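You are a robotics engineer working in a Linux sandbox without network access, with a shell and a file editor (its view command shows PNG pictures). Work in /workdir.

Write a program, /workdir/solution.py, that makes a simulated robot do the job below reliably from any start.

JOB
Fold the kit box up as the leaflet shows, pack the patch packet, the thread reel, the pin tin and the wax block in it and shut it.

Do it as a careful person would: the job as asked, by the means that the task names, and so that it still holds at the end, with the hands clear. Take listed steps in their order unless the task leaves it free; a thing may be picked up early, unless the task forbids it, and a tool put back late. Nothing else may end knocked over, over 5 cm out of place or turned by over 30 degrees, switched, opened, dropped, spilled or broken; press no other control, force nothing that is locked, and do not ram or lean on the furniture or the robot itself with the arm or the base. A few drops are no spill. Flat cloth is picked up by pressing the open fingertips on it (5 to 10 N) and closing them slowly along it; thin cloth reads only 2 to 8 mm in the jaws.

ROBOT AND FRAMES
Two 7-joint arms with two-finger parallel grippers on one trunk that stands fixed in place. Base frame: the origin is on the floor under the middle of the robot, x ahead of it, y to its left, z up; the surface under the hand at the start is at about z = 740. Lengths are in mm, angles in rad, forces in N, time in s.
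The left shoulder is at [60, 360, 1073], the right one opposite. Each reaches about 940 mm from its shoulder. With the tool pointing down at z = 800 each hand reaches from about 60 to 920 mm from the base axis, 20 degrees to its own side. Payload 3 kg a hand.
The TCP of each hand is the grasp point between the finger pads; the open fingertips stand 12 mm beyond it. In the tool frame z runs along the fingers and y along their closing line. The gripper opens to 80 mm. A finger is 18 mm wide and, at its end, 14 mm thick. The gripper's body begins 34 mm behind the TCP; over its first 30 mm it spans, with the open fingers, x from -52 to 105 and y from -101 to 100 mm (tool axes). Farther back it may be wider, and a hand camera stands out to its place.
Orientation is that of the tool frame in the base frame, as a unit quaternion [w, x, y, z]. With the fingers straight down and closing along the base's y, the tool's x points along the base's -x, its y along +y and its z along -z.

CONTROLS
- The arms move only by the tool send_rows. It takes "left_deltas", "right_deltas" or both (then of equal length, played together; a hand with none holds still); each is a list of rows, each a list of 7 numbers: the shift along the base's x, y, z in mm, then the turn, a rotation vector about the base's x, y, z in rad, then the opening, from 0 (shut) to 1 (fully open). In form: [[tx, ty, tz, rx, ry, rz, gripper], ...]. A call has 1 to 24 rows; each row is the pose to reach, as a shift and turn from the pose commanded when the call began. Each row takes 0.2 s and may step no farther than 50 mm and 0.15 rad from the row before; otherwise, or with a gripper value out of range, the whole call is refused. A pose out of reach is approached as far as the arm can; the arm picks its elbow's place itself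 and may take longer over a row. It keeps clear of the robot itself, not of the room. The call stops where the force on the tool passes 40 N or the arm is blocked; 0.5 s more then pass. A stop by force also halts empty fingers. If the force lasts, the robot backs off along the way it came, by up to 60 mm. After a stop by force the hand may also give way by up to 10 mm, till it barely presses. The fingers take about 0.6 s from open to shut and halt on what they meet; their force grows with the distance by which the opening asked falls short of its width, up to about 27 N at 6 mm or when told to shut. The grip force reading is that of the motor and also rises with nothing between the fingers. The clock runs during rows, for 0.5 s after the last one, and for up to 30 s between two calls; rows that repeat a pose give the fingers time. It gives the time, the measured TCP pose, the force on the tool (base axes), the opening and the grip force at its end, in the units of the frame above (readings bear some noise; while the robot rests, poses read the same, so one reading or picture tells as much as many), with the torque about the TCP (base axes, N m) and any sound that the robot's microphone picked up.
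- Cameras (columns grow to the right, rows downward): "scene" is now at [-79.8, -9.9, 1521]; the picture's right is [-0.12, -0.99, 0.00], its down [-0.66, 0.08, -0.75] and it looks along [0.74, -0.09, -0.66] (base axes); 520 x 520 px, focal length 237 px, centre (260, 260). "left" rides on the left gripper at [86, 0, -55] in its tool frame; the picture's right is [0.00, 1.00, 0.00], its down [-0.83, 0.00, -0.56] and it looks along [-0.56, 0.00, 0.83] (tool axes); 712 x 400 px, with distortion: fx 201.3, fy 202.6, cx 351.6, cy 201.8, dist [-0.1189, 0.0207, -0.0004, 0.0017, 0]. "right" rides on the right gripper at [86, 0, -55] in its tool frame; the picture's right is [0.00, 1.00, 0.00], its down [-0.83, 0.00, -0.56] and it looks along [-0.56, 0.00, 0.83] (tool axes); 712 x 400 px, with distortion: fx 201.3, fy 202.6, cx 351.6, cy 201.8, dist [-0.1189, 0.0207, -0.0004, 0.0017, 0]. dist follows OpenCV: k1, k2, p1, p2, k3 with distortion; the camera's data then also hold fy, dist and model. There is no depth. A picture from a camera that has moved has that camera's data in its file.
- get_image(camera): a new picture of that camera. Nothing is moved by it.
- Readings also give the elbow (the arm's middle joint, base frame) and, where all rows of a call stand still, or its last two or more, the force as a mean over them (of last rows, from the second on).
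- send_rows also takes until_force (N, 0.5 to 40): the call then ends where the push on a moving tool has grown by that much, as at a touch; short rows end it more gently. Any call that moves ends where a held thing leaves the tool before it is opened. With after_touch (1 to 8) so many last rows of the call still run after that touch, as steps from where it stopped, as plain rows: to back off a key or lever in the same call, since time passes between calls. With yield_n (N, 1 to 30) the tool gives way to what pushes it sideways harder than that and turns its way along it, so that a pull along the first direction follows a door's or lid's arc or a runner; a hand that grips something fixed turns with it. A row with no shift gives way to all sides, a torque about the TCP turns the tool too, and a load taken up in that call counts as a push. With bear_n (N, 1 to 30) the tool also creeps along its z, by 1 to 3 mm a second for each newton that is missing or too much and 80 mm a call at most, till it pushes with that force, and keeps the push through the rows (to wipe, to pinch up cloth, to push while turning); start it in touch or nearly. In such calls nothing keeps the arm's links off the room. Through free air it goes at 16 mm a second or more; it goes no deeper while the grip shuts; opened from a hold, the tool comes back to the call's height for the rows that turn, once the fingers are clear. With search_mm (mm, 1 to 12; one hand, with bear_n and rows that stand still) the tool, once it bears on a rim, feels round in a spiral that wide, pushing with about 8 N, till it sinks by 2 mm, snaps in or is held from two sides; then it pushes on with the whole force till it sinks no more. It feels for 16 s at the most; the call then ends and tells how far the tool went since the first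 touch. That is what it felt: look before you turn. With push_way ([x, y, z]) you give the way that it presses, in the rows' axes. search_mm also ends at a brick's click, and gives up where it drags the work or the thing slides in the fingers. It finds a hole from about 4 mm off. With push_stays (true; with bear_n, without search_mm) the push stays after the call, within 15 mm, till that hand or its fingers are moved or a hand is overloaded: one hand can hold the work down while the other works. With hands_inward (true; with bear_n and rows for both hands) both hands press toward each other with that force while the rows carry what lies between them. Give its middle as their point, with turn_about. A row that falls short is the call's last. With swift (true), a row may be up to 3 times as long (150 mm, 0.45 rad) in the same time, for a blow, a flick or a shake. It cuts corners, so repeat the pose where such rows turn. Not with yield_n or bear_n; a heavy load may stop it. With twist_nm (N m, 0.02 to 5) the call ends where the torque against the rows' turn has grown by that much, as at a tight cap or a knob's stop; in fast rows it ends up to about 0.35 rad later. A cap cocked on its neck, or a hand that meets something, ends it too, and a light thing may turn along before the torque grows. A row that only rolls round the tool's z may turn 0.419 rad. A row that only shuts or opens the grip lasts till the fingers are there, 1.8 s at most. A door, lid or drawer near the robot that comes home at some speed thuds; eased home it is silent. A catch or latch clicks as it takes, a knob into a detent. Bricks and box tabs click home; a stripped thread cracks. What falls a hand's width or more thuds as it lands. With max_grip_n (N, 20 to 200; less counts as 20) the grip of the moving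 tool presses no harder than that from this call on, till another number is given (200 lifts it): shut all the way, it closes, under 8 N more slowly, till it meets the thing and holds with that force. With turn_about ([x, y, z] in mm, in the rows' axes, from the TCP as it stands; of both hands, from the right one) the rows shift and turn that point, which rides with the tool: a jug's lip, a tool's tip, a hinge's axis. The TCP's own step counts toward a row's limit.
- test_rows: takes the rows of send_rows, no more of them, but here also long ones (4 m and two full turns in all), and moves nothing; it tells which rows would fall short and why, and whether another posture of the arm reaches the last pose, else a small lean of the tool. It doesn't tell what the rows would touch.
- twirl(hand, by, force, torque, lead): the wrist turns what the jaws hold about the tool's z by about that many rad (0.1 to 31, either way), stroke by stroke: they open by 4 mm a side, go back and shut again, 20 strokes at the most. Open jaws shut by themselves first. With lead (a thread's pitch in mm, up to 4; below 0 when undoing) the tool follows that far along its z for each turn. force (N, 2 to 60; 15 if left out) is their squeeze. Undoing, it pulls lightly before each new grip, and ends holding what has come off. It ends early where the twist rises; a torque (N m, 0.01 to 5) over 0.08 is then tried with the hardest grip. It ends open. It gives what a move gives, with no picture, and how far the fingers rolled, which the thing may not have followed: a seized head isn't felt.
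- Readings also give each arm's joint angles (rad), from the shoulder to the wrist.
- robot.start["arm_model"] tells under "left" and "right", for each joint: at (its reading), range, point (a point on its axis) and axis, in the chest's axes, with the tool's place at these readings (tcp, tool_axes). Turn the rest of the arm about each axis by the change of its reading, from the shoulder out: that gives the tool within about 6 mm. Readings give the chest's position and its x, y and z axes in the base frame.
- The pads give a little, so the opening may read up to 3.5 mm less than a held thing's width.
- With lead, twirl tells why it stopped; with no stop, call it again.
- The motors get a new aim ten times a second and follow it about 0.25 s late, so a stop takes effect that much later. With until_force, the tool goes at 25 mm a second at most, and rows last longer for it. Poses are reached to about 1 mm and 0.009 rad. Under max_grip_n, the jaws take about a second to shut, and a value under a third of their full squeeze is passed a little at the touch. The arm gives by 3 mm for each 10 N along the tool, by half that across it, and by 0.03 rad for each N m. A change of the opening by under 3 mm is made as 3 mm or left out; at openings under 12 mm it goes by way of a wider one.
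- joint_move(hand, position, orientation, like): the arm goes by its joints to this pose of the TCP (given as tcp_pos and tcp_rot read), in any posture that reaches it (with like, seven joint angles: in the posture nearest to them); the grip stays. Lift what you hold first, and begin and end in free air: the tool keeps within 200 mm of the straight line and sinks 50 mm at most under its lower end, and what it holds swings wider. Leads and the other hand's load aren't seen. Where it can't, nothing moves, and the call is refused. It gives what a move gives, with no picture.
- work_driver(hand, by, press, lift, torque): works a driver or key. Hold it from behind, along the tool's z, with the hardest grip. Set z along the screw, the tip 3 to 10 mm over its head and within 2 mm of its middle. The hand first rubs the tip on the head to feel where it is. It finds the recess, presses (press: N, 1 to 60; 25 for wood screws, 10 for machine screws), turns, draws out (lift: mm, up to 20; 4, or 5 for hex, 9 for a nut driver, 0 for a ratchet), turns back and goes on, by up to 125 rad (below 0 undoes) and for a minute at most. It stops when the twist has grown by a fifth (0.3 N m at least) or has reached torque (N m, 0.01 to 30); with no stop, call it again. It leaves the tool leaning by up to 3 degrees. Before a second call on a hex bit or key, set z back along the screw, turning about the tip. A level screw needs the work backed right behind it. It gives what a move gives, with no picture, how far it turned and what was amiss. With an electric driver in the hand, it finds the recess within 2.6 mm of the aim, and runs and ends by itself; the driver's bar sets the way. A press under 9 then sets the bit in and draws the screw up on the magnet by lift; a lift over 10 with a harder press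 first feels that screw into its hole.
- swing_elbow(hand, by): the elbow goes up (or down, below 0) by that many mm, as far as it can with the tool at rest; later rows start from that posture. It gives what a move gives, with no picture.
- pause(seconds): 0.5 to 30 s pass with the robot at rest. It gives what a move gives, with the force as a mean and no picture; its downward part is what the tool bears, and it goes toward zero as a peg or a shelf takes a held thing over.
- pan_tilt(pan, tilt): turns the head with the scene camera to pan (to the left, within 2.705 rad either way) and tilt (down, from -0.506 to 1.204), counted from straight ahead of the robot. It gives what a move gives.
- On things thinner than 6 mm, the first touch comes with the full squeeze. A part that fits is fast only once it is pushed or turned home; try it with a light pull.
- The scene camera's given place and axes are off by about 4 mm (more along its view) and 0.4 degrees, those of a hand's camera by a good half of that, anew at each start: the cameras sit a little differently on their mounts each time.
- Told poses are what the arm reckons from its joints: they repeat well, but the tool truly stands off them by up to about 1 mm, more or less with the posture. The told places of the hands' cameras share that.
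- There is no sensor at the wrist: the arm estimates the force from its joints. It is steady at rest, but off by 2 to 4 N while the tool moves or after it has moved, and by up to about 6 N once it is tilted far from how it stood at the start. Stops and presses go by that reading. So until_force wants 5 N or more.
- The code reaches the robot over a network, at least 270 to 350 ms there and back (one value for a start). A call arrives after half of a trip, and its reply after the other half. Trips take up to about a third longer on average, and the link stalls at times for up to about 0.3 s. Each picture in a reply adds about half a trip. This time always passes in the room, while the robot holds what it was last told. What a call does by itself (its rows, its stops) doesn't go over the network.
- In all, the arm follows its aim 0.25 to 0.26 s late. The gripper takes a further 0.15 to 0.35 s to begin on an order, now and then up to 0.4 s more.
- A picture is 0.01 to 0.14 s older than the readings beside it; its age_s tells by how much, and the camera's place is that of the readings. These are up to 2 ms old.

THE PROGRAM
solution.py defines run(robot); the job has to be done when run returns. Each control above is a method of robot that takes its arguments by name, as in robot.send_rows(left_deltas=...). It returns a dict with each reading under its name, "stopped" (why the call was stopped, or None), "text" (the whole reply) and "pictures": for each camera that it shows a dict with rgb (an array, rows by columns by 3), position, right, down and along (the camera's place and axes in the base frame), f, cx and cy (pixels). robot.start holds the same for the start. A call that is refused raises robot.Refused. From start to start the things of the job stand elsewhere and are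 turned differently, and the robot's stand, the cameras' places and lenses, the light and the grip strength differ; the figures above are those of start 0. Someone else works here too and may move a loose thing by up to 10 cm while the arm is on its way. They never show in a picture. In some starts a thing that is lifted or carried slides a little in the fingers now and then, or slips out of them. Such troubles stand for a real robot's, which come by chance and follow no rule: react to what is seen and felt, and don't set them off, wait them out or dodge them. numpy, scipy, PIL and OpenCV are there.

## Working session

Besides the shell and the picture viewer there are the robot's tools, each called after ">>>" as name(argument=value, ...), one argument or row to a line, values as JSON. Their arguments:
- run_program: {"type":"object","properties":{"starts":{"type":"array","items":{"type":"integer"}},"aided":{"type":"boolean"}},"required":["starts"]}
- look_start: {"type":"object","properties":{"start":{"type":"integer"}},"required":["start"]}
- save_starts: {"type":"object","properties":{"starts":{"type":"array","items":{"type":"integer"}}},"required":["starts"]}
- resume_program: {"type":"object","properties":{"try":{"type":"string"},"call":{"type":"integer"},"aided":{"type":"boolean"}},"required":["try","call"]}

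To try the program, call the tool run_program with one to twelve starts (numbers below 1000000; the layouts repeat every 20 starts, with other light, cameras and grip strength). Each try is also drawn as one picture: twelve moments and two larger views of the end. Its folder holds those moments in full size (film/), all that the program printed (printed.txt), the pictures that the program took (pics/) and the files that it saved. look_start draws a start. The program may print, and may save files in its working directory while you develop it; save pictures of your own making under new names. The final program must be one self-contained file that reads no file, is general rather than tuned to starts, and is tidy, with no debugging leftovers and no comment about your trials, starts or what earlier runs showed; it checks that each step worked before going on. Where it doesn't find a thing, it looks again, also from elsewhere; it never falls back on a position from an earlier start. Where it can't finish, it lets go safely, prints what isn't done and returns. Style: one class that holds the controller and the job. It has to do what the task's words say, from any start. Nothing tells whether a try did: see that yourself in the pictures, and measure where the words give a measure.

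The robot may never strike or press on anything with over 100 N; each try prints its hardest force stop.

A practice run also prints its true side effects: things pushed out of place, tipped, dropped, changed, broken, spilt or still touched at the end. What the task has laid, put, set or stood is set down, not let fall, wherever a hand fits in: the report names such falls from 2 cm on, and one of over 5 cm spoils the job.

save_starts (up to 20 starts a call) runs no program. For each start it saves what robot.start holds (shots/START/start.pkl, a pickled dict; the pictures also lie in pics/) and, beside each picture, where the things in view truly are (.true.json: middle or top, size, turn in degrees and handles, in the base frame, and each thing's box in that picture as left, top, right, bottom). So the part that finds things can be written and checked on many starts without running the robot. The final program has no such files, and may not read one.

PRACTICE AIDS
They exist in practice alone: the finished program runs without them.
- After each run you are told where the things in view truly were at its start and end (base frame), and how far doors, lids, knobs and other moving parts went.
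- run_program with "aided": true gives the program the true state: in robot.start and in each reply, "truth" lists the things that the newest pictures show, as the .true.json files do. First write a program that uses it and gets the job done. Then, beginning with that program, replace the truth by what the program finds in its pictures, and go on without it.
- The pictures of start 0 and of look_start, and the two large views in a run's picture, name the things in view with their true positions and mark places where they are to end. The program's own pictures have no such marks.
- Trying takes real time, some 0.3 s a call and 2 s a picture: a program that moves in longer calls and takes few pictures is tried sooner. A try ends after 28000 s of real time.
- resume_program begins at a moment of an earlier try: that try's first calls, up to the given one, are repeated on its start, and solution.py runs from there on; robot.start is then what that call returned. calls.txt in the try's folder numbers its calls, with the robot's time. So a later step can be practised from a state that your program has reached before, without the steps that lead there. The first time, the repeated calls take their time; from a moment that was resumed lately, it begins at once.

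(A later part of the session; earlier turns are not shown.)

```bash
cd /workdir && sed -n 830,1240p main.py
```

```text
                    if (sample(self.bare, cells[None]).min() > room and not self.in_the_way(outline)
                            and np.linalg.norm(points[:, None, :2] - outline[::3, :2], axis=2).min() > room + 10
                            and self.reaches(L, pose) and self.clearance(pose, points) > room / 2
                            and self.choose_grip(name, place, True, points)):
                        return place
        raise RuntimeError(f'there is no room to put the {name} aside')

    def put_aside(self, name):
        grip = self.pick(name, upright=False)
        place = self.parking(name, grip)
        self.move({L: [self.gripping(place, grip, self.aim[L][2] - self.gripping(place, grip)[2], 0)]}, 25, 5)
        self.set_down(place, grip)

    def clear_table(self):
        """Put aside what lies in the way of the folding."""
        for _ in range(4):
            self.survey(THINGS)
            names = [name for name, place in self.things.items()
                     if self.in_the_way(placed(edge_points(THINGS[name]['solid']), place))]
            if not names:
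                return
            for name in names:
                if self.choose_grip(name, self.things[name], False):
                    self.put_aside(name)
        raise RuntimeError(f'the {names[0]} stays in the way')

    def pack(self, name):
        """Put a thing into its slot in the box, unless it lies in the box already."""
        self.survey([other for other in THINGS
                     if other == name or other not in self.things or not self.in_box(self.things[other])])
        if self.in_box(self.things[name]):
            return
        if not self.choose_grip(name, self.things[name], True):
            self.put_aside(name)
        grip = self.pick(name, upright=True)
        x, y, last_y = THINGS[name]['slot']

        def slot(x, y):
            return np.array([*placed((x, y, 0), self.box)[:2], self.box[2] + 270 - grip[0]])

        start = local((*self.things[name][:2], 0), self.box)
        low = 34 if start[1] < -170 or (abs(start[0]) > 250 and start[1] < 0) else 60
        self.move({L: [self.changed(self.aim[L], rise=low - 34), self.gripping(slot(x, -175), grip, low, 0)]}, 25, 5)
        self.check_grip(grip)
        self.look(L)
        self.fly(L, [self.gripping(slot(x, -175), grip, 60, 0), self.gripping(slot(x, y), grip, 60, 0)], 25)
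        self.view(L)
        self.set_down(slot(x, y), grip, 2 * MID, slot(x, last_y))
        self.travel(L, self.at(L, 0, 0, 150, 270, 80))
        x, y, _ = self.box
        if not (self.find_thing([self.look(L)], name, (x - 130, x + 130, y - 130, y + 130))
                and self.in_box(self.things[name])):
            raise RuntimeError(f'the {name} is not seen in the box')

    # ---- Ways to fold ----

    def lift_edge(self, hand, panel, spot, azimuth):
        """Break a flat panel's crease in: bear on its cut edge with a finger's back and swing it up."""
        out, crease, length = EDGES[panel]
        other = OTHER[hand]
        pinning = self.aim[other].copy()
        against = np.array([*(turn([0, 0, self.box[2]])[:2, :2] @ out), 0, 0, 0, 0, 0])

        def edge(angle, bite, z=-0.7):
            return self.at(hand, *(out * (crease + length * cos(angle) + FINGER - bite) + spot),
                           z + length * sin(angle), azimuth)

        self.travel(hand, edge(0, -12, 90), edge(0, -12, 14))
        self.move({hand: [edge(0, -10, 4), edge(0, -8, 1), edge(0, -6)]}, 2)
        swing = [(0, bite) for bite in np.arange(-4.5, 4.6, 1.5)] + [
            (0, 7), (2, 10), (5, 12), (9, 12), (13, 12), (18, 12), (24, 12), (30, 12), (36, 11), (42, 10),
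            (48, 8), (54, 7), (60, 6)]
        shares = [max(0, bite - 3) / 2 for _, bite in swing]
        self.move({hand: [edge(angle, bite - share) for (angle, bite), share in zip(swing, shares)],
                   other: [pinning + against * share for share in shares]})
        self.move({hand: [edge(60, bite) for bite in (0, -6, -16, -30, -45)], other: [pinning]})
        self.travel(hand, self.at(hand, *(out * (crease + length + 25) + spot), 130, azimuth))
        self.check(hand, panel, 26, (0, 60), (12, 60))

    def push_over(self, hand, panel, spot, azimuth, top, seconds=0, lean=(0, 0), face=FINGER):
        """Fold a raised panel far past upright, since it springs back by nearly half."""
        out, crease, length = EDGES[panel]
        radius = length - 8.5

        def finger(distance, z, share=0):
            return self.at(hand, *(out * (crease + distance + face) + spot), z, azimuth, 0, np.multiply(lean, share))

        def pushing(angle, off=0):
            share = np.clip(angle / 60 - 1, 0, 1)
            if angle <= 90:
                return finger(length * cos(angle) + MID * sin(angle) + off,
                              max(5, MID + length * sin(angle) - 9.5), share)
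            return finger(radius * cos(angle) + MID * sin(angle), MID + radius * sin(angle) - MID * cos(angle), share)

        first = np.clip(self.fold[panel] - 14, 15, 75)
        self.travel(hand, self.changed(pushing(first, 12), 90), self.changed(pushing(first, 12), rise=9))
        slow = 12 if top > 150 else 3
        self.move({hand: [pushing(first, 7)] + [pushing(angle) for angle in np.arange(top - 18, first, -7)[::-1]]
                   + [pushing(angle) for angle in np.linspace(top - 16, top, slow)]}, 8)
        if seconds:
            self.robot.pause(seconds=seconds)
        self.move({hand: [pushing(angle) for angle in np.arange(top, 90, -10)]
                   + [finger(25, radius), finger(45, radius), finger(45, 90)]}, 14)
        self.travel(hand, finger(45, 130))

    def slide_box(self, hand, x, y, azimuth, station, play):
        """Slide the box to a station by an upright panel that the hand has pinched."""
        start, first = self.box, self.aim[hand][3]
        poses = []
        for share in np.linspace(0, 1, 12):
            place = between(start, station, share)
            poses.append(self.at(hand, x, y, 23, azimuth, place=place))
            poses[-1][3] = first + place[2] - start[2]
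        self.move({hand: poses}, 15, 4)
        self.box = np.array(station, float)
        self.set_jaws(hand, play)
        self.gripped[hand] = None
        self.rise(hand, 130)
        self.look(hand)
        if np.abs(self.box - station)[:2].max() > 30 or abs(wrap(self.box[2] - station[2])) > 8:
            raise RuntimeError('the box has not come along')

    def swing_ear(self, side, end, top):
        """Fold a side's ear at the front (-1) or back (1) end with the flank of the left fingers."""
        s = SIGN[side]
        flip = 90 - 90 * s + 90 * (end + 1)

        def flank(angle, z=17, off=0):
            along, outward = np.array([-s * sin(angle), end * cos(angle)]), np.array([s * cos(angle), end * sin(angle)])
            held = np.clip(angle, -25, 140)
            half = 9 * cos(angle - held) + FINGER * abs(sin(angle - held))
            pose = self.at(L, *((s * 88, end * EAR_Y) + 44 * along + (MID + half + off) * outward), z,
                           flip + s * end * 60)
            pose[3] += s * end * (held - 60)
            return pose

        first = np.clip(self.fold[f'{side} {"front" if end < 0 else "back"} ear'], -45, 60)
        self.travel(L, flank(first, HOVER, 20))
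        self.move({L: [flank(first, off=20)]}, 25)
        self.move({L: [flank(first, off=6)] + [flank(angle) for angle in np.arange(top, first, -7)[::-1]]}, 7)
        self.move({L: [flank(angle) for angle in np.linspace(top, 78, 11)] + [flank(78, off=10), flank(78, 85, 10)]}, 25)

    def nudge_side(self, side):
        """Push a side back upright; folding its ear has drawn it out."""
        s = SIGN[side]

        def beside(gap, z):
            return self.at(L, s * (88 + FINGER + gap), -50, z, 90 - 180 * s)

        self.fly(L, [beside(25, 85), beside(25, 36), beside(10, 36)], 25)
        self.move({L: [beside(-2.5, 36)] * 2}, 2)
        self.move({L: [beside(15, 36), beside(15, HOVER)]}, 25)

    def lid_pose(self, wall, lid, distance, lean, bite=0):
        """The right hand behind the lid, its tip so far from the lid's crease, at these two angles."""
        crease, length = (FLOOR_Y, MID) + WALL * way(wall), FLAP_Y - LID_Y + MID
        if wall + lid + lean < 90:
            y, z = crease + (length - bite) * way(wall + lid) - (length - distance) * way(90 - lean)
        else:
            y, z = crease + distance * way(wall + lid) + (MID - bite) * way(wall + lid - 90)
        return self.at(R, 0, y, z, 90, 0, (0, lean), TIP_CORNER)

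    def press_front(self):
        """Hold the tray down by its front wall, with the left hand leaning out of the lid's way."""
        self.travel(R, self.at(R, 0, 400, 200, 90, 0, (0, 20)))
        self.travel(L, self.at(L, 0, -140, 200, 270))
        self.look(L)
        self.pin(L, 0, -83, 270, 0, (0, -38), z=54, force=14)

    def lid_path(self):
        """The right hand's poses from behind the leaning lid to where it holds the back wall upright."""
        first = np.clip(self.fold['back wall'] - 15, 15, 70)
        return [self.lid_pose(wall, 0, 130 - 2 * max(0, wall - 70), 45) for wall in np.arange(90, first - 1, -5)[::-1]]

    def stand_lid(self):
        self.travel(R, self.at(R, 0, 330, 170, 90, 0, (0, 30)), self.at(R, 0, 330, 60, 90, 0, (0, 45), TIP_CORNER))
        self.move({R: self.lid_path()}, 20)
        self.move({R: [self.lid_pose(90, 2, 40, 45, 1)]}, 10)

    # ---- The steps ----

    def turn_box(self):
        """Raise the right side and slide the box by it to where both arms reach it."""
        right_works = self.box[2] % 360 > 172 and self.reaches(L, self.at(L, -20, -105, 3, 180))
        hand, end = (R, 1) if right_works else (L, -1)
        if self.fold['right side'] < 12:
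            self.set_up(hand, (165, 45 * end, 90 * end), -25, -45 * end, 180)
            self.lift_edge(hand, 'right side', (0, 45 * end), 90 * end)
        self.set_up(hand, (165, 55 * end, 90 * end), -20, -105 * end, 180, 80)
        self.push_over(hand, 'right side', (0, 55 * end), 90 * end, 100)
        self.check(hand, 'right side', 49, (0, 90), (30, 90))

        def astride(share, z=22):
            return self.at(hand, SIDE_X + 16 * share, 55 * end, z, 90 * end, 80 * share)

        self.fly(hand, [astride(1, 90), astride(1)], 25)
        self.gripped[hand] = 'right side'
        self.move({hand: [astride(share) for share in np.linspace(1, 0, 8)]})
        if not 0.5 < self.set_jaws(hand, 0) < 6:
            raise RuntimeError('the right side is not in the fingers')
        self.rest(OTHER[hand])
        self.slide_box(hand, SIDE_X, 55 * end, 90 * end, FRONT_STATION, 80)
        self.rest(hand)

    def fold_side(self, side):
        panel, s = side + ' side', SIGN[side]
        if self.fold[panel] < 12:
            self.set_up(L, (165 * s, -45, 270), -25 * s, 45, 0)
            self.lift_edge(L, panel, (0, -45), 270)
        self.set_up(L, (145 * s, -55, 270), 0, 105, 0, 80)
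        again = self.fold[panel] > 70
        self.push_over(L, panel, (0, -55), 270, 170 if again else 164, 25 if again else 15, (0, -6))
        self.fold.update({side + ' front ear': -36, side + ' back ear': -36})
        self.check(L, panel, 93, (30, 120), (88, 104))

    def fold_ear(self, side, end):
        panel = f'{side} {"front" if end < 0 else "back"} ear'
        if end < 0:
            self.set_up(L, (60 * SIGN[side], -90, 270), 0, 165, 0, 80)
        else:
            self.set_up(L, (60 * SIGN[side], 40, 270), 0, 305, 90, 80, (0, 8))
        self.swing_ear(side, end, (162 if end < 0 else 165) + (6 if self.fold[panel] > 60 else 0))
        if end < 0:
            self.nudge_side(side)
        self.travel(L, self.at(L, 40 * SIGN[side], -40 if end < 0 else 90, 130, 270))
        self.fold[side + ' side'] = 90
        self.check(L, panel, 88, (-50, 120), (80, 100))

    def fold_front(self):
        """Raise the front wall and roll its top and inner wall over the ears till the tabs click in."""
        x = 18
        self.set_up(L, (x, -220, 0), -55, 95, 180, 80)
        if self.fold['inner wall'] < 12:
            self.lift_edge(L, 'inner wall', (x, 0), 0)

        def rolling(wall, roll):
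            total = wall + roll
            top = (-FLOOR_Y, MID) + WALL * way(180 - wall) + 6.7 * way(180 - wall - 0.55 * roll)
            reach = 48.2 if total <= 90 else 38.2 if total <= 180 else np.interp(total, (180, 260), (24.2, 26))
            y, z = top + reach * way(180 - total) + MID * way(270 - total)
            y, z = y - (FINGER if total <= 180 else 0), max(5, z - 10) if total <= 90 else z
            opening = 42 if total < 180 else y + 86.1
            return self.at(L, x, y - opening / 2, z, 0, opening)

        def astride(y, z, opening):
            return self.at(L, x, y, z, 0, opening)

        stages = [(0, 10), (0, 30), (10, 45), (40, 50), (65, 52), (85, 55), (91, 70), (91, 89), (90, 110),
                  (90, 130), (90, 150), (90, 165), (90, 178)]
        self.travel(L, astride(-235, 90, 42), astride(-235, 14, 42))
        self.move({L: [astride(-230, 5, 42), rolling(*stages[0])]}, 4)
        for a, b in zip(stages, stages[1:]):
            self.move({L: [rolling(*angles) for angles in np.linspace(a, b, 5)[1:]]}, 5)
        heard = self.move({L: [astride(-85, 24, 14), astride(-85, 6, 14)]}, 2)
        for z in (0, -3, -6):
            if heard.count('click') < 2:
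                heard += self.move({L: [astride(-85, z, 14)] * 4}, 1)
        self.move({L: [astride(-80, 10, 14), astride(-EAR_Y, 14, 40), astride(-EAR_Y, 14, 40),
                       astride(-EAR_Y, HOVER, 40)]}, 10)
        self.fold.update({'wall top': 78, 'inner wall': 101, 'left front ear': 90, 'right front ear': 90})
        self.travel(L, astride(-150, 130, 40))
        self.check(L, 'front wall', 90, (0, 110), (82, 98))
        if 'click' not in heard:
            raise RuntimeError('the tabs have not clicked in')

    def draw_box_on(self):
        """Slide the box by its front wall to where both arms reach its lid."""
        self.rest(R)
        self.travel(L, self.at(L, 0, -EAR_Y, 130, 0, 40))
        self.look(L)
        self.fly(L, [self.at(L, 0, -EAR_Y, z, 0, 40) for z in (80, 22)], 20)
        self.gripped[L] = 'front wall'
        if not 5 < self.set_jaws(L, 0) < 14:
            raise RuntimeError('the front wall is not in the fingers')
        self.slide_box(L, 0, -EAR_Y, 0, BACK_STATION, 40)

    def fold_wing(self, side):
        panel, s = side + ' lid wing', SIGN[side]
        if self.fold[panel] < 12:
            self.set_up(L, (151 * s, 200, 270), -30 * s, 288, 90 + 90 * s, 0, (-12 if s > 0 else 4, 0))
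            self.lift_edge(L, panel, (0, 200), 270)
        self.set_up(L, (140 * s, 202, 270), 0, 308, 90, 80, (0, 10))
        self.push_over(L, panel, (0, 202), 270, 176, 12 if self.fold[panel] > 70 else 3, (0, -10))
        self.check(L, panel, 96, (20, 130), (88, 115))

    def fold_flap(self):
        """Crease the flap to short of square, so that it will spring against the inner wall and hold."""
        pin = (20, 165, 270, 0, (0, -15))
        if self.fold['lid flap'] < 12:
            self.set_up(R, (-30, 355, 180), *pin)
            self.lift_edge(R, 'lid flap', (-30, 0), 180)
        self.set_up(R, (0, 350, 90), *pin)
        top = 142 + (2 * (72 - self.fold['lid flap']) if self.fold['lid flap'] > 55 else 0)
        self.push_over(R, 'lid flap', (0, 0), 90, top, 0, (0, 10), face=9)
        self.check(R, 'lid flap', 72, (20, 110), (66, 100))

    def fold_back_wall(self):
        """Raise the lid by its left wing, then stand the back wall upright; it stays leaning back."""
        def on_wing(angle, opening=0, off=0):
            y, z = (FLOOR_Y, MID) + 140 * way(angle) + 21 * way(angle + 90) + off * way(angle + 52)
            return self.at(R, -LID_X, y, z, 90, opening, (0, 38 - angle))

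        self.rise(L)
        self.press_front()
        if self.fold['back wall'] < 15:
            self.fly(R, [on_wing(0, 30, 110), on_wing(0, 30, 40)])
            self.move({R: [on_wing(0, 30)]}, 10)
            self.gripped[R] = 'left lid wing'
            if not 0.5 < self.set_jaws(R, 0) < 6:
                raise RuntimeError('the wing is not in the fingers')
            self.move({R: [on_wing(angle) for angle in np.linspace(3, 60, 16)]}, 12)
            self.move({R: [on_wing(angle) for angle in np.linspace(55, 28, 6)]}, 20)
            self.set_jaws(R, 30)
            self.gripped[R] = None
            self.move({R: [on_wing(28, 30, 90)]}, 20)
            self.fold['back wall'] = 27
        self.stand_lid()
        self.robot.pause(seconds=10)
        self.move({R: self.lid_path()[::-1] + [self.at(R, 0, 330, 60, 90, 0, (0, 45), TIP_CORNER)]}, 20)
        self.travel(R, self.at(R, 0, 400, 200, 90, 0, (0, 20)))
        self.travel(L, self.at(L, -110, 40, 170, 270))
        self.check(L, 'back wall', 50, (0, 90), (30, 90))

    def shut(self):
        """Swing the lid down, tuck its flap in behind the inner wall and press it home."""
        def closing(lid, bite=1):
            return self.lid_pose(90, lid, 38, np.interp(lid, (0, 40, 65, 90), (45, 45, 25, 0)), bite)

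        def tucking(y, z):
            return self.at(L, 0, y, z, 270, 0, (0, -38), TIP_CORNER)

        self.press_front()
        self.stand_lid()
        self.move({R: [closing(lid) for lid in (*range(5, 61, 5), 63, 65)]}, 4)
        self.pins[L] = None
        self.move({L: [tucking(-76, 65), tucking(-110, 65), tucking(-110, 93)]}, 5)
        for y, z, bite in ((-92, 93, 1), (-84, 92, 2), (-76, 90, 3), (-68, 87, 3.5), (-64, 83, 4),
                           (-64, 75, 5.5), (-66, 67, 7.5)):
            self.move({L: [tucking(y, z)], R: [closing(65, bite)]}, 3)
        self.move({R: [closing(75, 4)]}, 2)
        self.move({L: [tucking(-76, 70), tucking(-110, 77), tucking(-140, 110)]}, 5)
        for lid, bite in ((80, 4), (85, 4), (90, 3), (90, 6)):
            self.move({R: [closing(lid, bite)]}, 2)
        self.move({R: [closing(90, -3), closing(90, -20)]}, 2)
        self.rest(R)
        self.robot.pause(seconds=5)
        self.fold.update({'back wall': 89, 'lid flap': 87})
        self.travel(L, self.at(L, 0, -190, 130, 270))
        self.check(L, 'lid', 92, (0, 96), (86, 100))

    # ---- The job ----

    def let_go(self):
        """Set down or release what the hands hold, and lift them clear."""
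        for hand in (L, R):
            if self.gripped[hand] in THINGS and self.reply[hand + '_width'] > 20:
                self.move({hand: [self.changed(self.aim[hand], PAD_HEIGHT - 6)]}, 4, until_force=8)
            if self.gripped[hand]:
                self.set_jaws(hand, min(80, self.reply[hand + '_width'] + (8 if self.gripped[hand] in THINGS else 30)))
                self.gripped[hand] = None
            self.move({hand: [self.changed(self.aim[hand], rise=20)]}, 4, until_force=25)
            self.pins[hand] = None
            self.rise(hand, 130)

    def attempt(self, step, *arguments, tries=3):
        for _ in range(tries):
            try:
                step(*arguments)
                return True
            except (RuntimeError, self.robot.Refused) as trouble:
                print(f'{step.__name__} {" ".join(map(str, arguments))}: {trouble}')
                try:
                    self.let_go()
                except (RuntimeError, self.robot.Refused) as trouble:
                    print(f'letting go: {trouble}')
        return False

    def steps(self):
        return [
            ('find the box', self.find_box),
            ('set up the right camera', self.calibrate, R),
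            ('set up the left camera', self.calibrate, L),
            ('clear the table', self.clear_table),
            ('turn the box', self.turn_box),
            *((f'fold the {side} side', self.fold_side, side) for side in (L, R)),
            *((f'fold the {side} front ear', self.fold_ear, side, -1) for side in (L, R)),
            ('fold the front wall', self.fold_front),
            ('draw the box on', self.draw_box_on),
            *((f'fold the {side} back ear', self.fold_ear, side, 1) for side in (R, L)),
            *((f'fold the {side} wing', self.fold_wing, side) for side in (L, R)),
            ('fold the flap', self.fold_flap),
            ('fold the back wall', self.fold_back_wall),
            *((f'pack the {name}', self.pack, name) for name in THINGS),
            ('shut the lid', self.shut)]

    def run(self):
        steps = self.steps()
        while steps and self.attempt(*steps[0][1:]):
            steps.pop(0)
        for hand in (R, L):
            self.attempt(self.rest, hand, tries=2)
        print('Not done: ' + ', '.join(step[0] for step in steps) if steps else 'The box is packed and shut.')


def run(robot):
    KitBoxJob(robot).run()
```

```bash
cd /workdir && cat ds.py tv.py kin.py old/fake.py m.py L col.py ov.py
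```

```text
"""near views of the chained start-10 runs with their truth"""
import pickle,glob,os,json,numpy as np,cv2
import main
from scipy.spatial.transform import Rotation as Rot
def load(f):
    c=json.load(open(f[:-4]+'.json')); c['rgb']=cv2.imread(f)[...,::-1]; return c
def old():
    out=[]
    for r in sorted(glob.glob('runs/0[1-3]*')):
        if not os.path.exists(r+'/snaps.pkl') or int(r[5:8])>38: continue
        S=[s for s in pickle.load(open(r+'/snaps.pkl','rb')) if ' pic ' in s['tag']]; k=0
        for f in sorted(glob.glob(r+'/pics/*.png')):
            cam=f[:-4].split('_')[-1]
            if '/000_' in f or cam=='scene': continue
            c=load(f)
            for i in range(k,len(S)):
                s=S[i]; m=s['m'][cam]
                if s['tag'].endswith(cam) and np.linalg.norm(m[:3]+main.tool_axes(m)@[86,0,-55]-c['position'])<2.5 and 'kit box' in s['T']:
                    k=i+1; d={'pictures':{cam:c}}
                    for h in('left','right'):
                        q=Rot.from_matrix(main.tool_axes(s['m'][h])).as_quat(); d.update({h+'_tcp_pos':s['m'][h][:3],h+'_tcp_rot':[q[3],*q[:3]],h+'_width':s['m'][h][6]})
                    T=s['T']; b=T['kit box']
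                    out.append(dict(name=r[5:8]+'/'+os.path.basename(f)[:-4],cam=cam,reply=d,T=T,box=np.array([*b['centre'][:2],b['yaw']]),fold={n:T.get('kit box '+n,{}).get('now',0) for n in main.PANELS})); break
    return out
class Rb:
    def __init__(s,d): s.start=d
    def get_image(s,camera): return s.start
if __name__=='__main__':
    for i,d in enumerate(old()): print(i,d['name'],d['box'],' '.join(f"{''.join(w[0] for w in n.split())}{a:.0f}" for n,a in d['fold'].items() if abs(a)>3))
"""offline vision test on the saved starts"""
import sys,pickle,time,numpy as np,cv2,ov
from main import *
from col import truth
np.set_printoptions(precision=1,suppress=True,linewidth=200)
class Rb:
    def __init__(s,d): s.start=d
    def get_image(s,camera): return s.start
    def pan_tilt(s,**k): pass
class J(KitBoxJob):
    def rest(s,h): pass
    def search(s,*a,**k): r=super().search(*a,**k); s.match=r[1]; return r
    def fit(s,*a,**k): r=super().fit(*a,**k); s.share=r[1]; return r
ims=[]; W={}
for s in range(20):
    d=pickle.load(open(f'shots/{s}/start.pkl','rb')); T=truth(s); j=J(Rb(d)); t0=time.time()
    tp=lambda n:np.array([*T[n]['centre'][:2],T[n]['yaw']])
    def err(p,n,sym=360): e=p-tp(n); e[2]=(e[2]+sym/2)%sym-sym/2; return e
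    try: j.find_box(); o=f'{s:2d} '; v=j.look(L)
    except RuntimeError as e: print(s,e,j.share); continue
    j.map_table([v]); j.find_leaflet([v]); o+=f'leaf {j.leaflet} {j.share:.2f} '
    for n in THINGS:
        ok=j.find_thing([v],n,BENCH); o+=f'{n[:3]}{err(j.things[n],n,THINGS[n]["symmetry"]).round() if ok else "-"}{j.match:.1f}/{j.share:.1f} '
    print(' '.join(o.replace('. ',' ').replace('.]',']').replace('[ ','[').split()),'%.1fs'%(time.time()-t0))
    W[s]=dict(leaflet=j.leaflet,bare=j.bare,clutter=j.clutter); pickle.dump(W,open('world.pkl','wb'))
    im=ov.undist(d['pictures'][L],L); ov.wire(im,v,[placed(THINGS[n]['solid'],p) for n,p in j.things.items()])
    for w in j.leaflet_solids(): ov.wire(im,v,[w[[0,1,2,3,4,5,6,7]],w[[0,4,7,3,0,4,7,3]]],(0,0,255))
    for p in j.project(v,j.clutter[::2])[0]: cv2.circle(im,tuple(p.astype(int)),1,(255,0,255),-1)
    r,c=np.nonzero(j.bare[::3,::3]>30)
    for p in j.project(v,np.c_[BENCH[0]+15*c,BENCH[2]+15*r,0*r+740])[0]: cv2.circle(im,tuple(p.astype(int)),1,(255,0,0),-1)
    ims.append(cv2.resize(im[::-1,::-1][60:560,150:990],None,fx=.47,fy=.47,interpolation=cv2.INTER_AREA))
while len(ims)%4: ims.append(ims[0]*0)
cv2.imwrite('v/a.png',np.vstack([np.hstack(ims[i:i+4]) for i in range(0,len(ims),4)]))
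import numpy as np, pickle, cv2
from scipy.spatial.transform import Rotation as Rot
AM=pickle.load(open('/workdir/shots/0/start.pkl','rb'))['arm_model']
def rvm(v):
    t=np.linalg.norm(v)
    if t<1e-12: return np.eye(3)
    k=v/t; K=np.array([[0,-k[2],k[1]],[k[2],0,-k[0]],[-k[1],k[0],0]])
    return np.eye(3)+np.sin(t)*K+(1-np.cos(t))*K@K
def fk(h,q):
    m=AM[h]; R=np.eye(3); t=np.array([0,0,1073.1]); P=[];Ax=[]
    for i in range(7):
        p=np.array(m['point'][i]); a=np.array(m['axis'][i]); a=a/np.linalg.norm(a)
        P.append(R@p+t); Ax.append(R@a)
        Q=rvm(a*(q[i]-m['at'][i])); t=t+R@(p-Q@p); R=R@Q
    return R@np.array(m['tcp'])+t, R@np.array(m['tool_axes']).T, np.array(P), np.array(Ax)
def ik(h,q,p,R):
    q=np.array(q,float); rg=np.array(AM[h]['range'])
    for it in range(40):
        p0,R0,P,Ax=fk(h,q); e=np.r_[(p-p0)/300,Rot.from_matrix(R@R0.T).as_rotvec()]
        if np.abs(e).max()<1e-3: break
        J=np.vstack([np.cross(Ax,p0-P).T/300,Ax.T])
        m=np.minimum(q-rg[:,0],rg[:,1]-q); W=np.diag(np.clip(m/0.3,0.05,1))
        dq=W@J.T@np.linalg.solve(J@W@J.T+1e-3*np.eye(6),e)
        q=np.clip(q+dq*min(1,0.2/np.abs(dq).max()),rg[:,0],rg[:,1])
    return q,np.abs(e).max()*300,np.minimum(q-rg[:,0],rg[:,1]-q).min()
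def line(a,b,r,d=14):
    n=int(np.linalg.norm(b-a)/d)+2
    return np.c_[np.linspace(a,b,n),np.full(n,r)]
def A(*a): return np.array(a,float)
def _hand():
    S=[line(A(0,-80,-54),A(0,80,-54),20,10)]
    for x in (-11,11):
        for z in (-65,-85,-103): S.append(line(A(x,-82,z),A(x,82,z),21,12))
    S+=[line(A(-40,0,-57),A(-40,0,-85),13),A(90,0,-62,17)[None],line(A(88,0,-62),A(30,0,-90),8)]
    return np.vstack(S)
HAND=_hand()
def spheres(h,q,g):
    p,R,P,Ax=fk(h,q); T=lambda v:p+R@v
    H=np.c_[HAND[:,:3]@R.T+p,HAND[:,3]]
    F=[line(T(A(0,s*(g/2+7),3)),T(A(0,s*(g/2+14),-30)),10,8) for s in (1,-1)]
    W=P[4]; E=P[3]; d=(E-W)/np.linalg.norm(E-W)
    L=[line(T(A(0,0,-135)),T(A(0,0,-235)),48),line(T(A(0,-65,-135)),T(A(0,65,-135)),24),line(T(A(0,0,-207)),W,54),
       line(W-Ax[5]*55,W+Ax[5]*55,58),line(W+Ax[5]*70,W+Ax[5]*45+d*170,38),line(W-Ax[5]*70,W-Ax[5]*45+d*170,38),line(W,E,64,25),line(E,P[0],75,30)]
    return H,np.vstack(F),np.vstack(L)
def gap(a,b):
    D=np.linalg.norm(a[:,None,:3]-b[None,:,:3],axis=2)-a[:,3,None]-b[None,:,3]
    return D.min()
# blank: name -> parent, hinge point, hinge axis, outline
def mir(P): return [(-x,y) for x,y in P]
def rect(a,b,c,d): return [(a,c),(b,c),(b,d),(a,d)]
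PAN={'floor':(None,None,None,rect(-86.5,86.5,-81.6,81.6)),
 'front wall':('floor',(0,-81.6),(-1,0),rect(-87,87,-132.6,-81.6)),'wall top':('front wall',(0,-132.6),(-1,0),rect(-83,83,-139.3,-132.6)),
 'inner wall':('wall top',(0,-139.3),(-1,0),rect(-82,82,-188.5,-139.3)),'back wall':('floor',(0,81.6),(1,0),rect(-86,86,81.6,132.6)),
 'lid':('back wall',(0,132.6),(1,0),rect(-82,82,132.6,286)),'lid flap':('lid',(0,286),(1,0),[(-76,286),(76,286),(65,328),(-65,328)])}
for n,s in (('right',1),('left',-1)):
    f=(lambda P:P) if s>0 else mir
    PAN[n+' side']=('floor',(86.5*s,0),(0,-s),f(rect(86.5,137.8,-78.3,78.3)))
    PAN[n+' front ear']=(n+' side',(0,-78.3),(-1,0),f([(89,-78.3),(136,-78.3),(136,-120),(127,-137),(89,-137)]))
    PAN[n+' back ear']=(n+' side',(0,78.3),(1,0),f([(89,78.3),(136,78.3),(136,117),(127,136),(89,136)]))
    PAN[n+' lid wing']=('lid',(82*s,0),(0,-s),f([(82,139),(96,146),(112,163),(125,187),(125,263),(82,279)]))
def panels(ang):
    T={}; out={}
    for n,(par,hp,ax,pl) in PAN.items():
        if par is None: R,t=np.eye(3),A(0,0,1.5)
        else:
            R0,t0=T[par]; Q=rvm(A(*ax,0)*np.radians(ang.get(n,0))); p=A(*hp,0); R=R0@Q; t=t0+R0@(p-Q@p)
        T[n]=(R,t); out[n]=np.c_[np.array(pl),np.zeros(len(pl))]@R.T+t
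    return out
def draw(ang,hands,title='',sc=1.15):
    """hands: list of (p,R,g) in the box frame; three orthographic views"""
    views=[(A(0,1,0),A(0,0,1),(-230,350),(-5,215)),(A(1,0,0),A(0,0,1),(-170,170),(-5,215)),(A(0,1,0),A(-1,0,0),(-230,350),(-145,145))]
    ims=[]
    for k,(u,v,ur,vr) in enumerate(views):
        s=sc if k<2 else sc*220/290
        im=np.full((int(220*sc),int((ur[1]-ur[0])*s),3),255,'u1')
        pr=lambda P:np.c_[(P@u-ur[0])*s,(vr[1]-P@v)*s].round().astype('i4')
        for n,P in panels(ang).items(): cv2.polylines(im,[pr(P)],True,(0,140,0) if 'ear' in n else (200,0,200) if 'wing' in n or 'flap' in n else (20,70,150),1,cv2.LINE_AA)
        for (p,R,g),col in zip(hands,((255,0,0),(0,0,255))):
            B=[[(x,y,z) for x,y,z in [(a*20,b*93,-34) for a in(1,-1) for b in(1,-1)]+[(a*32,b*100,c) for a in(1,-1) for b in(1,-1) for c in(-55,-120)]],[(x,y,z) for x in(75,100) for y in(-12,12) for z in(-49,-75)]]
            for sg in (1,-1):
                B.append([(x,sg*(g/2+y),z) for x in(-9,9) for y in(0,14) for z in(12,-6)]); B.append([(x,sg*(g/2+y),z) for x in(-9,9) for y,z in((4,-6),(14,-6),(12,-34),(26,-34))])
            for b in B: cv2.polylines(im,[cv2.convexHull(pr(np.array(b,float)@R.T+p))],True,col,1,cv2.LINE_AA)
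        cv2.rectangle(im,(0,0),(im.shape[1]-1,im.shape[0]-1),(180,180,180)); ims.append(im)
    im=np.hstack(ims); cv2.putText(im,title,(4,14),0,.45,(0,0,0),1,cv2.LINE_AA); return im
"""offline dry run: reach and arm-arm clearance for a program"""
import sys,numpy as np,pickle,kin,os
from scipy.spatial.transform import Rotation as Rot
class Fake:
    class Refused(Exception): pass
    def __init__(s,mod,start=6,box=None):
        s.mod=mod; d=pickle.load(open(f'/workdir/shots/{start}/start.pkl','rb')); s.q={h:np.array(d[h+'_joint angles']) for h in('left','right')}; s.g={'left':80,'right':80}
        s.box=box
        if os.environ.get('Q'):
            S=pickle.load(open(os.environ['Q'],'rb'))[-1]; s.q={h:np.array(S['q'][h]) for h in s.q}
        s.start=s.reply(); s.rep=[]
    def reply(s):
        r={'stopped':None,'text':'','t':0,'pictures':{}}
        for h in s.q:
            p,R,_,_=kin.fk(h,s.q[h]); x=Rot.from_matrix(R).as_quat()
            r.update({h+'_tcp_pos':p,h+'_tcp_rot':[x[3],*x[:3]],h+'_width':s.g[h],h+'_grasp_force':0,h+'_contact_force':[0,0,0],h+'_joint angles':s.q[h]})
        r['truth']=[{'name':'kit box','centre':[*s.box[:2],741],'yaw':s.box[2],'tilt':0}]+[{'name':'kit box '+n,'now':0,'centre':[0,0,0]} for n in kin.PAN]
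        return r
    def plan(s,P,tag,c):
        n=len(next(iter(P.values()))); worst=[1e9,1e9,0,9,9,1e9]
        for i in range(n):
            for h in P:
                v=P[h][i]; s.q[h],e,m=kin.ik(h,s.q[h],v[:3],s.mod.tool(v)); s.g[h]=v[6]
                worst[2]=max(worst[2],e); worst[3]=min(worst[3],m); worst[4]=min(worst[4],s.q[h][5])
            if i%2==0 or i==n-1:
                a=kin.spheres('left',s.q['left'],s.g['left']); b=kin.spheres('right',s.q['right'],s.g['right'])
                worst[0]=min(worst[0],kin.gap(np.vstack(a[:2]),np.vstack(b[:2]))); worst[1]=min(worst[1],kin.gap(a[2],np.vstack(b)),kin.gap(b[2],np.vstack(a)))
                al=np.vstack([a[0],a[2],b[0],b[2]]); worst[5]=min(worst[5],((745-al[:,0])*0.82+(al[:,2]-740)*0.57-al[:,3]).min())
        s.rep.append((tag,list(P),worst))
    def send_rows(s,**k): return s.reply()
    def get_image(s,**k): return s.reply()
    def pause(s,**k): return s.reply()
    def report(s,all=False):
        for i,(tag,hs,w) in enumerate(s.rep):
            bad=w[0]<15 or w[1]<25 or w[2]>1 or w[3]<0.12 or w[4]<0.1 or w[5]<10
            if bad or (all and tag): print('!!' if bad else '  ',i,tag,''.join(h[0] for h in hs),'hands %.0f arms %.0f ikerr %.1f lim %.2f q6 %.2f leaflet %.0f'%tuple(w))
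if __name__=='__main__':
    os.makedirs('/tmp/fk',exist_ok=True); sys.path.insert(0,'/workdir'); os.chdir('/tmp/fk'); import solution
    r=Fake(solution,box=[float(x) for x in sys.argv[1:4]]); solution.run(r); r.report(len(sys.argv)>4)
import sys,glob,cv2,numpy as np,os
# montage: m.py [run] [cols] [scale] [picks]
runs=sorted(glob.glob('runs/*'))
a=sys.argv[1:]
run=runs[-1] if not a or a[0]=='-' else [r for r in runs if os.path.basename(r).startswith(a[0])][-1]
cols=int(a[1]) if len(a)>1 else 2; sc=float(a[2]) if len(a)>2 else 1
fs=[f for f in sorted(glob.glob(run+'/pics/*.png')) if not os.path.basename(f).startswith('000')]
if len(a)>3:
    idx=[]
    for t in a[3].split(','):
        if ':' in t:
            i,j=t.split(':'); idx+=list(range(len(fs)))[int(i) if i else None:int(j) if j else None]
        else: idx.append(int(t))
    fs=[fs[i] for i in idx]
ims=[]
for f in fs:
    im=cv2.imread(f)
    if 'scene' in f: im=cv2.resize(im[160:360,82:438],(712,400),interpolation=cv2.INTER_CUBIC)
    else: im=im[::-1,::-1].copy()
    im=cv2.convertScaleAbs(im,alpha=1.25)
    im=cv2.resize(im,None,fx=sc,fy=sc,interpolation=cv2.INTER_AREA if sc<1 else cv2.INTER_CUBIC)
    cv2.putText(im,os.path.basename(f)[:-4],(5,15),0,.5,(0,0,255),1); ims.append(im)
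while len(ims)%cols: ims.append(ims[0]*0)
cv2.imwrite('v/a.png',np.vstack([np.hstack(ims[i:i+cols]) for i in range(0,len(ims),cols)]))
print(run,len(fs))
#!/bin/bash
cat $(ls -d /workdir/runs/* | tail -1)/log.txt | sed 's/ gf=[0-9.]*//; s/w=0.0//; s/ t0//' | awk '{printf "%s%s", $0, (/^ +#|EXTRA|^[^ ]*$/ ? "\n" : "")}' | sed 's/  */ /g; s/\[ /[/g; s/\.0,/,/g; s/\.0\]/]/g' | sed -n "${1:-1},\$p"
import json,pickle,glob,numpy as np,cv2
from rect import proj
np.set_printoptions(precision=2,suppress=True,linewidth=200)
def truth(s):
    T={}
    for f in glob.glob(f'shots/{s}/pics/*.true.json'):
        for t in json.load(open(f))['things']: T.setdefault(t['name'],t)
    return T
if __name__=='__main__':
  R={}
  for s in range(20):
    T=truth(s); d=pickle.load(open(f'shots/{s}/start.pkl','rb'))
    for cam,c in d['pictures'].items():
        L=np.log(c['rgb'].astype('f4')+4); F=np.dstack([L[...,0]-L[...,1],L[...,1]-L[...,2],L[...,1]])
        def med(n,X,Y,z):
            t=T[n]; a=np.radians(t['yaw']); X,Y=np.meshgrid(np.linspace(*X,9),np.linspace(*Y,9))
            P=np.stack([t['centre'][0]+X*np.cos(a)-Y*np.sin(a),t['centre'][1]+X*np.sin(a)+Y*np.cos(a),X*0+z],-1).reshape(-1,3)
            return at(P)
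        def at(P):
            uv,zz=proj(c,P); uv=uv.round().astype(int); H,W=F.shape[:2]
            if zz.min()<10 or uv.min()<0 or uv[:,0].max()>=W or uv[:,1].max()>=(H if cam=='scene' else 255): return None
            return np.median(F[uv[:,1],uv[:,0]],0)
        card=med('kit box',(-70,70),(-60,60),743)
        if card is None: continue
        b=T['kit box']['centre']
        g=lambda x,y:at(np.array([[x+i,y+j,740.] for i in range(-20,21,5) for j in range(-20,21,5)]))
        o=dict(card=2*card,table=g(340,100),packet=med('patch packet',(35,55),(-15,15),760),band=med('patch packet',(-12,12),(-15,15),760),reel=med('thread reel',(-14,14),(-14,14),768),tin=med('pin tin',(-25,25),(-14,14),759),wax=med('wax block',(-10,10),(-10,10),758),mat=g(b[0]+20,b[1]+215) if s in(4,6,9,10,11,15,18) else None)
        for k,v in o.items():
            if v is not None: R.setdefault((k,cam=='scene'),[]).append(v-card)
  for k in sorted(R): v=np.array(R[k]); print(k,len(v),'med',np.median(v,0),'lo',np.percentile(v,5,axis=0),'hi',np.percentile(v,95,axis=0))
import sys,cv2,numpy as np,main,ds
from main import *
def undist(c,cam):
    focal, size = (355, (780, 780)) if cam == 'scene' else (300, (1100, 620))
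    K=np.array([[c['f'],0,c['cx']-.5],[0,c.get('fy',c['f']),c['cy']-.5],[0,0,1]]); I=np.array([[focal,0,size[0]/2],[0,focal,size[1]/2],[0,0,1]])
    m=cv2.initUndistortRectifyMap(K,np.array(c.get('dist',np.zeros(5)),float),None,I,size,cv2.CV_32FC1)
    return cv2.remap(np.ascontiguousarray(c['rgb'][...,::-1]),*m,cv2.INTER_CUBIC)
def wire(im,view,solids,col=(0,255,0)):
    for s in solids:
        for face in np.split(s,2)[1:]:
            for a,b in zip(face,np.roll(face,1,0)):
                P=(np.linspace(a,b,30)-view['position'])@view['matrix'].T; P=P[P[:,2]>8]
                if len(P)>1: cv2.polylines(im,[np.round(16*P[:,:2]/P[:,2:]).astype('i4')],False,col,1,cv2.LINE_AA,4)
if __name__=='__main__':
    D=ds.old(); ims=[]
    for i in map(int,sys.argv[1].split(',')):
        d=D[i]; j=KitBoxJob(ds.Rb(d['reply'])); j.box=d['box']; j.fold=d['fold']; v=j.view(d['cam'])
        im=cv2.convertScaleAbs(undist(d['reply']['pictures'][d['cam']],d['cam']),alpha=1.3)
        if len(sys.argv)>2: wire(im,v,[placed(s,j.box) for s in j.box_solids()])
        im=im[:520,130:970].copy(); cv2.putText(im,f"{i} {d['name']}",(5,18),0,.6,(0,0,255),1); ims.append(im)
    cv2.imwrite('v/a.png',np.vstack([np.hstack(ims[i:i+2]) for i in range(0,len(ims),2)]))
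```

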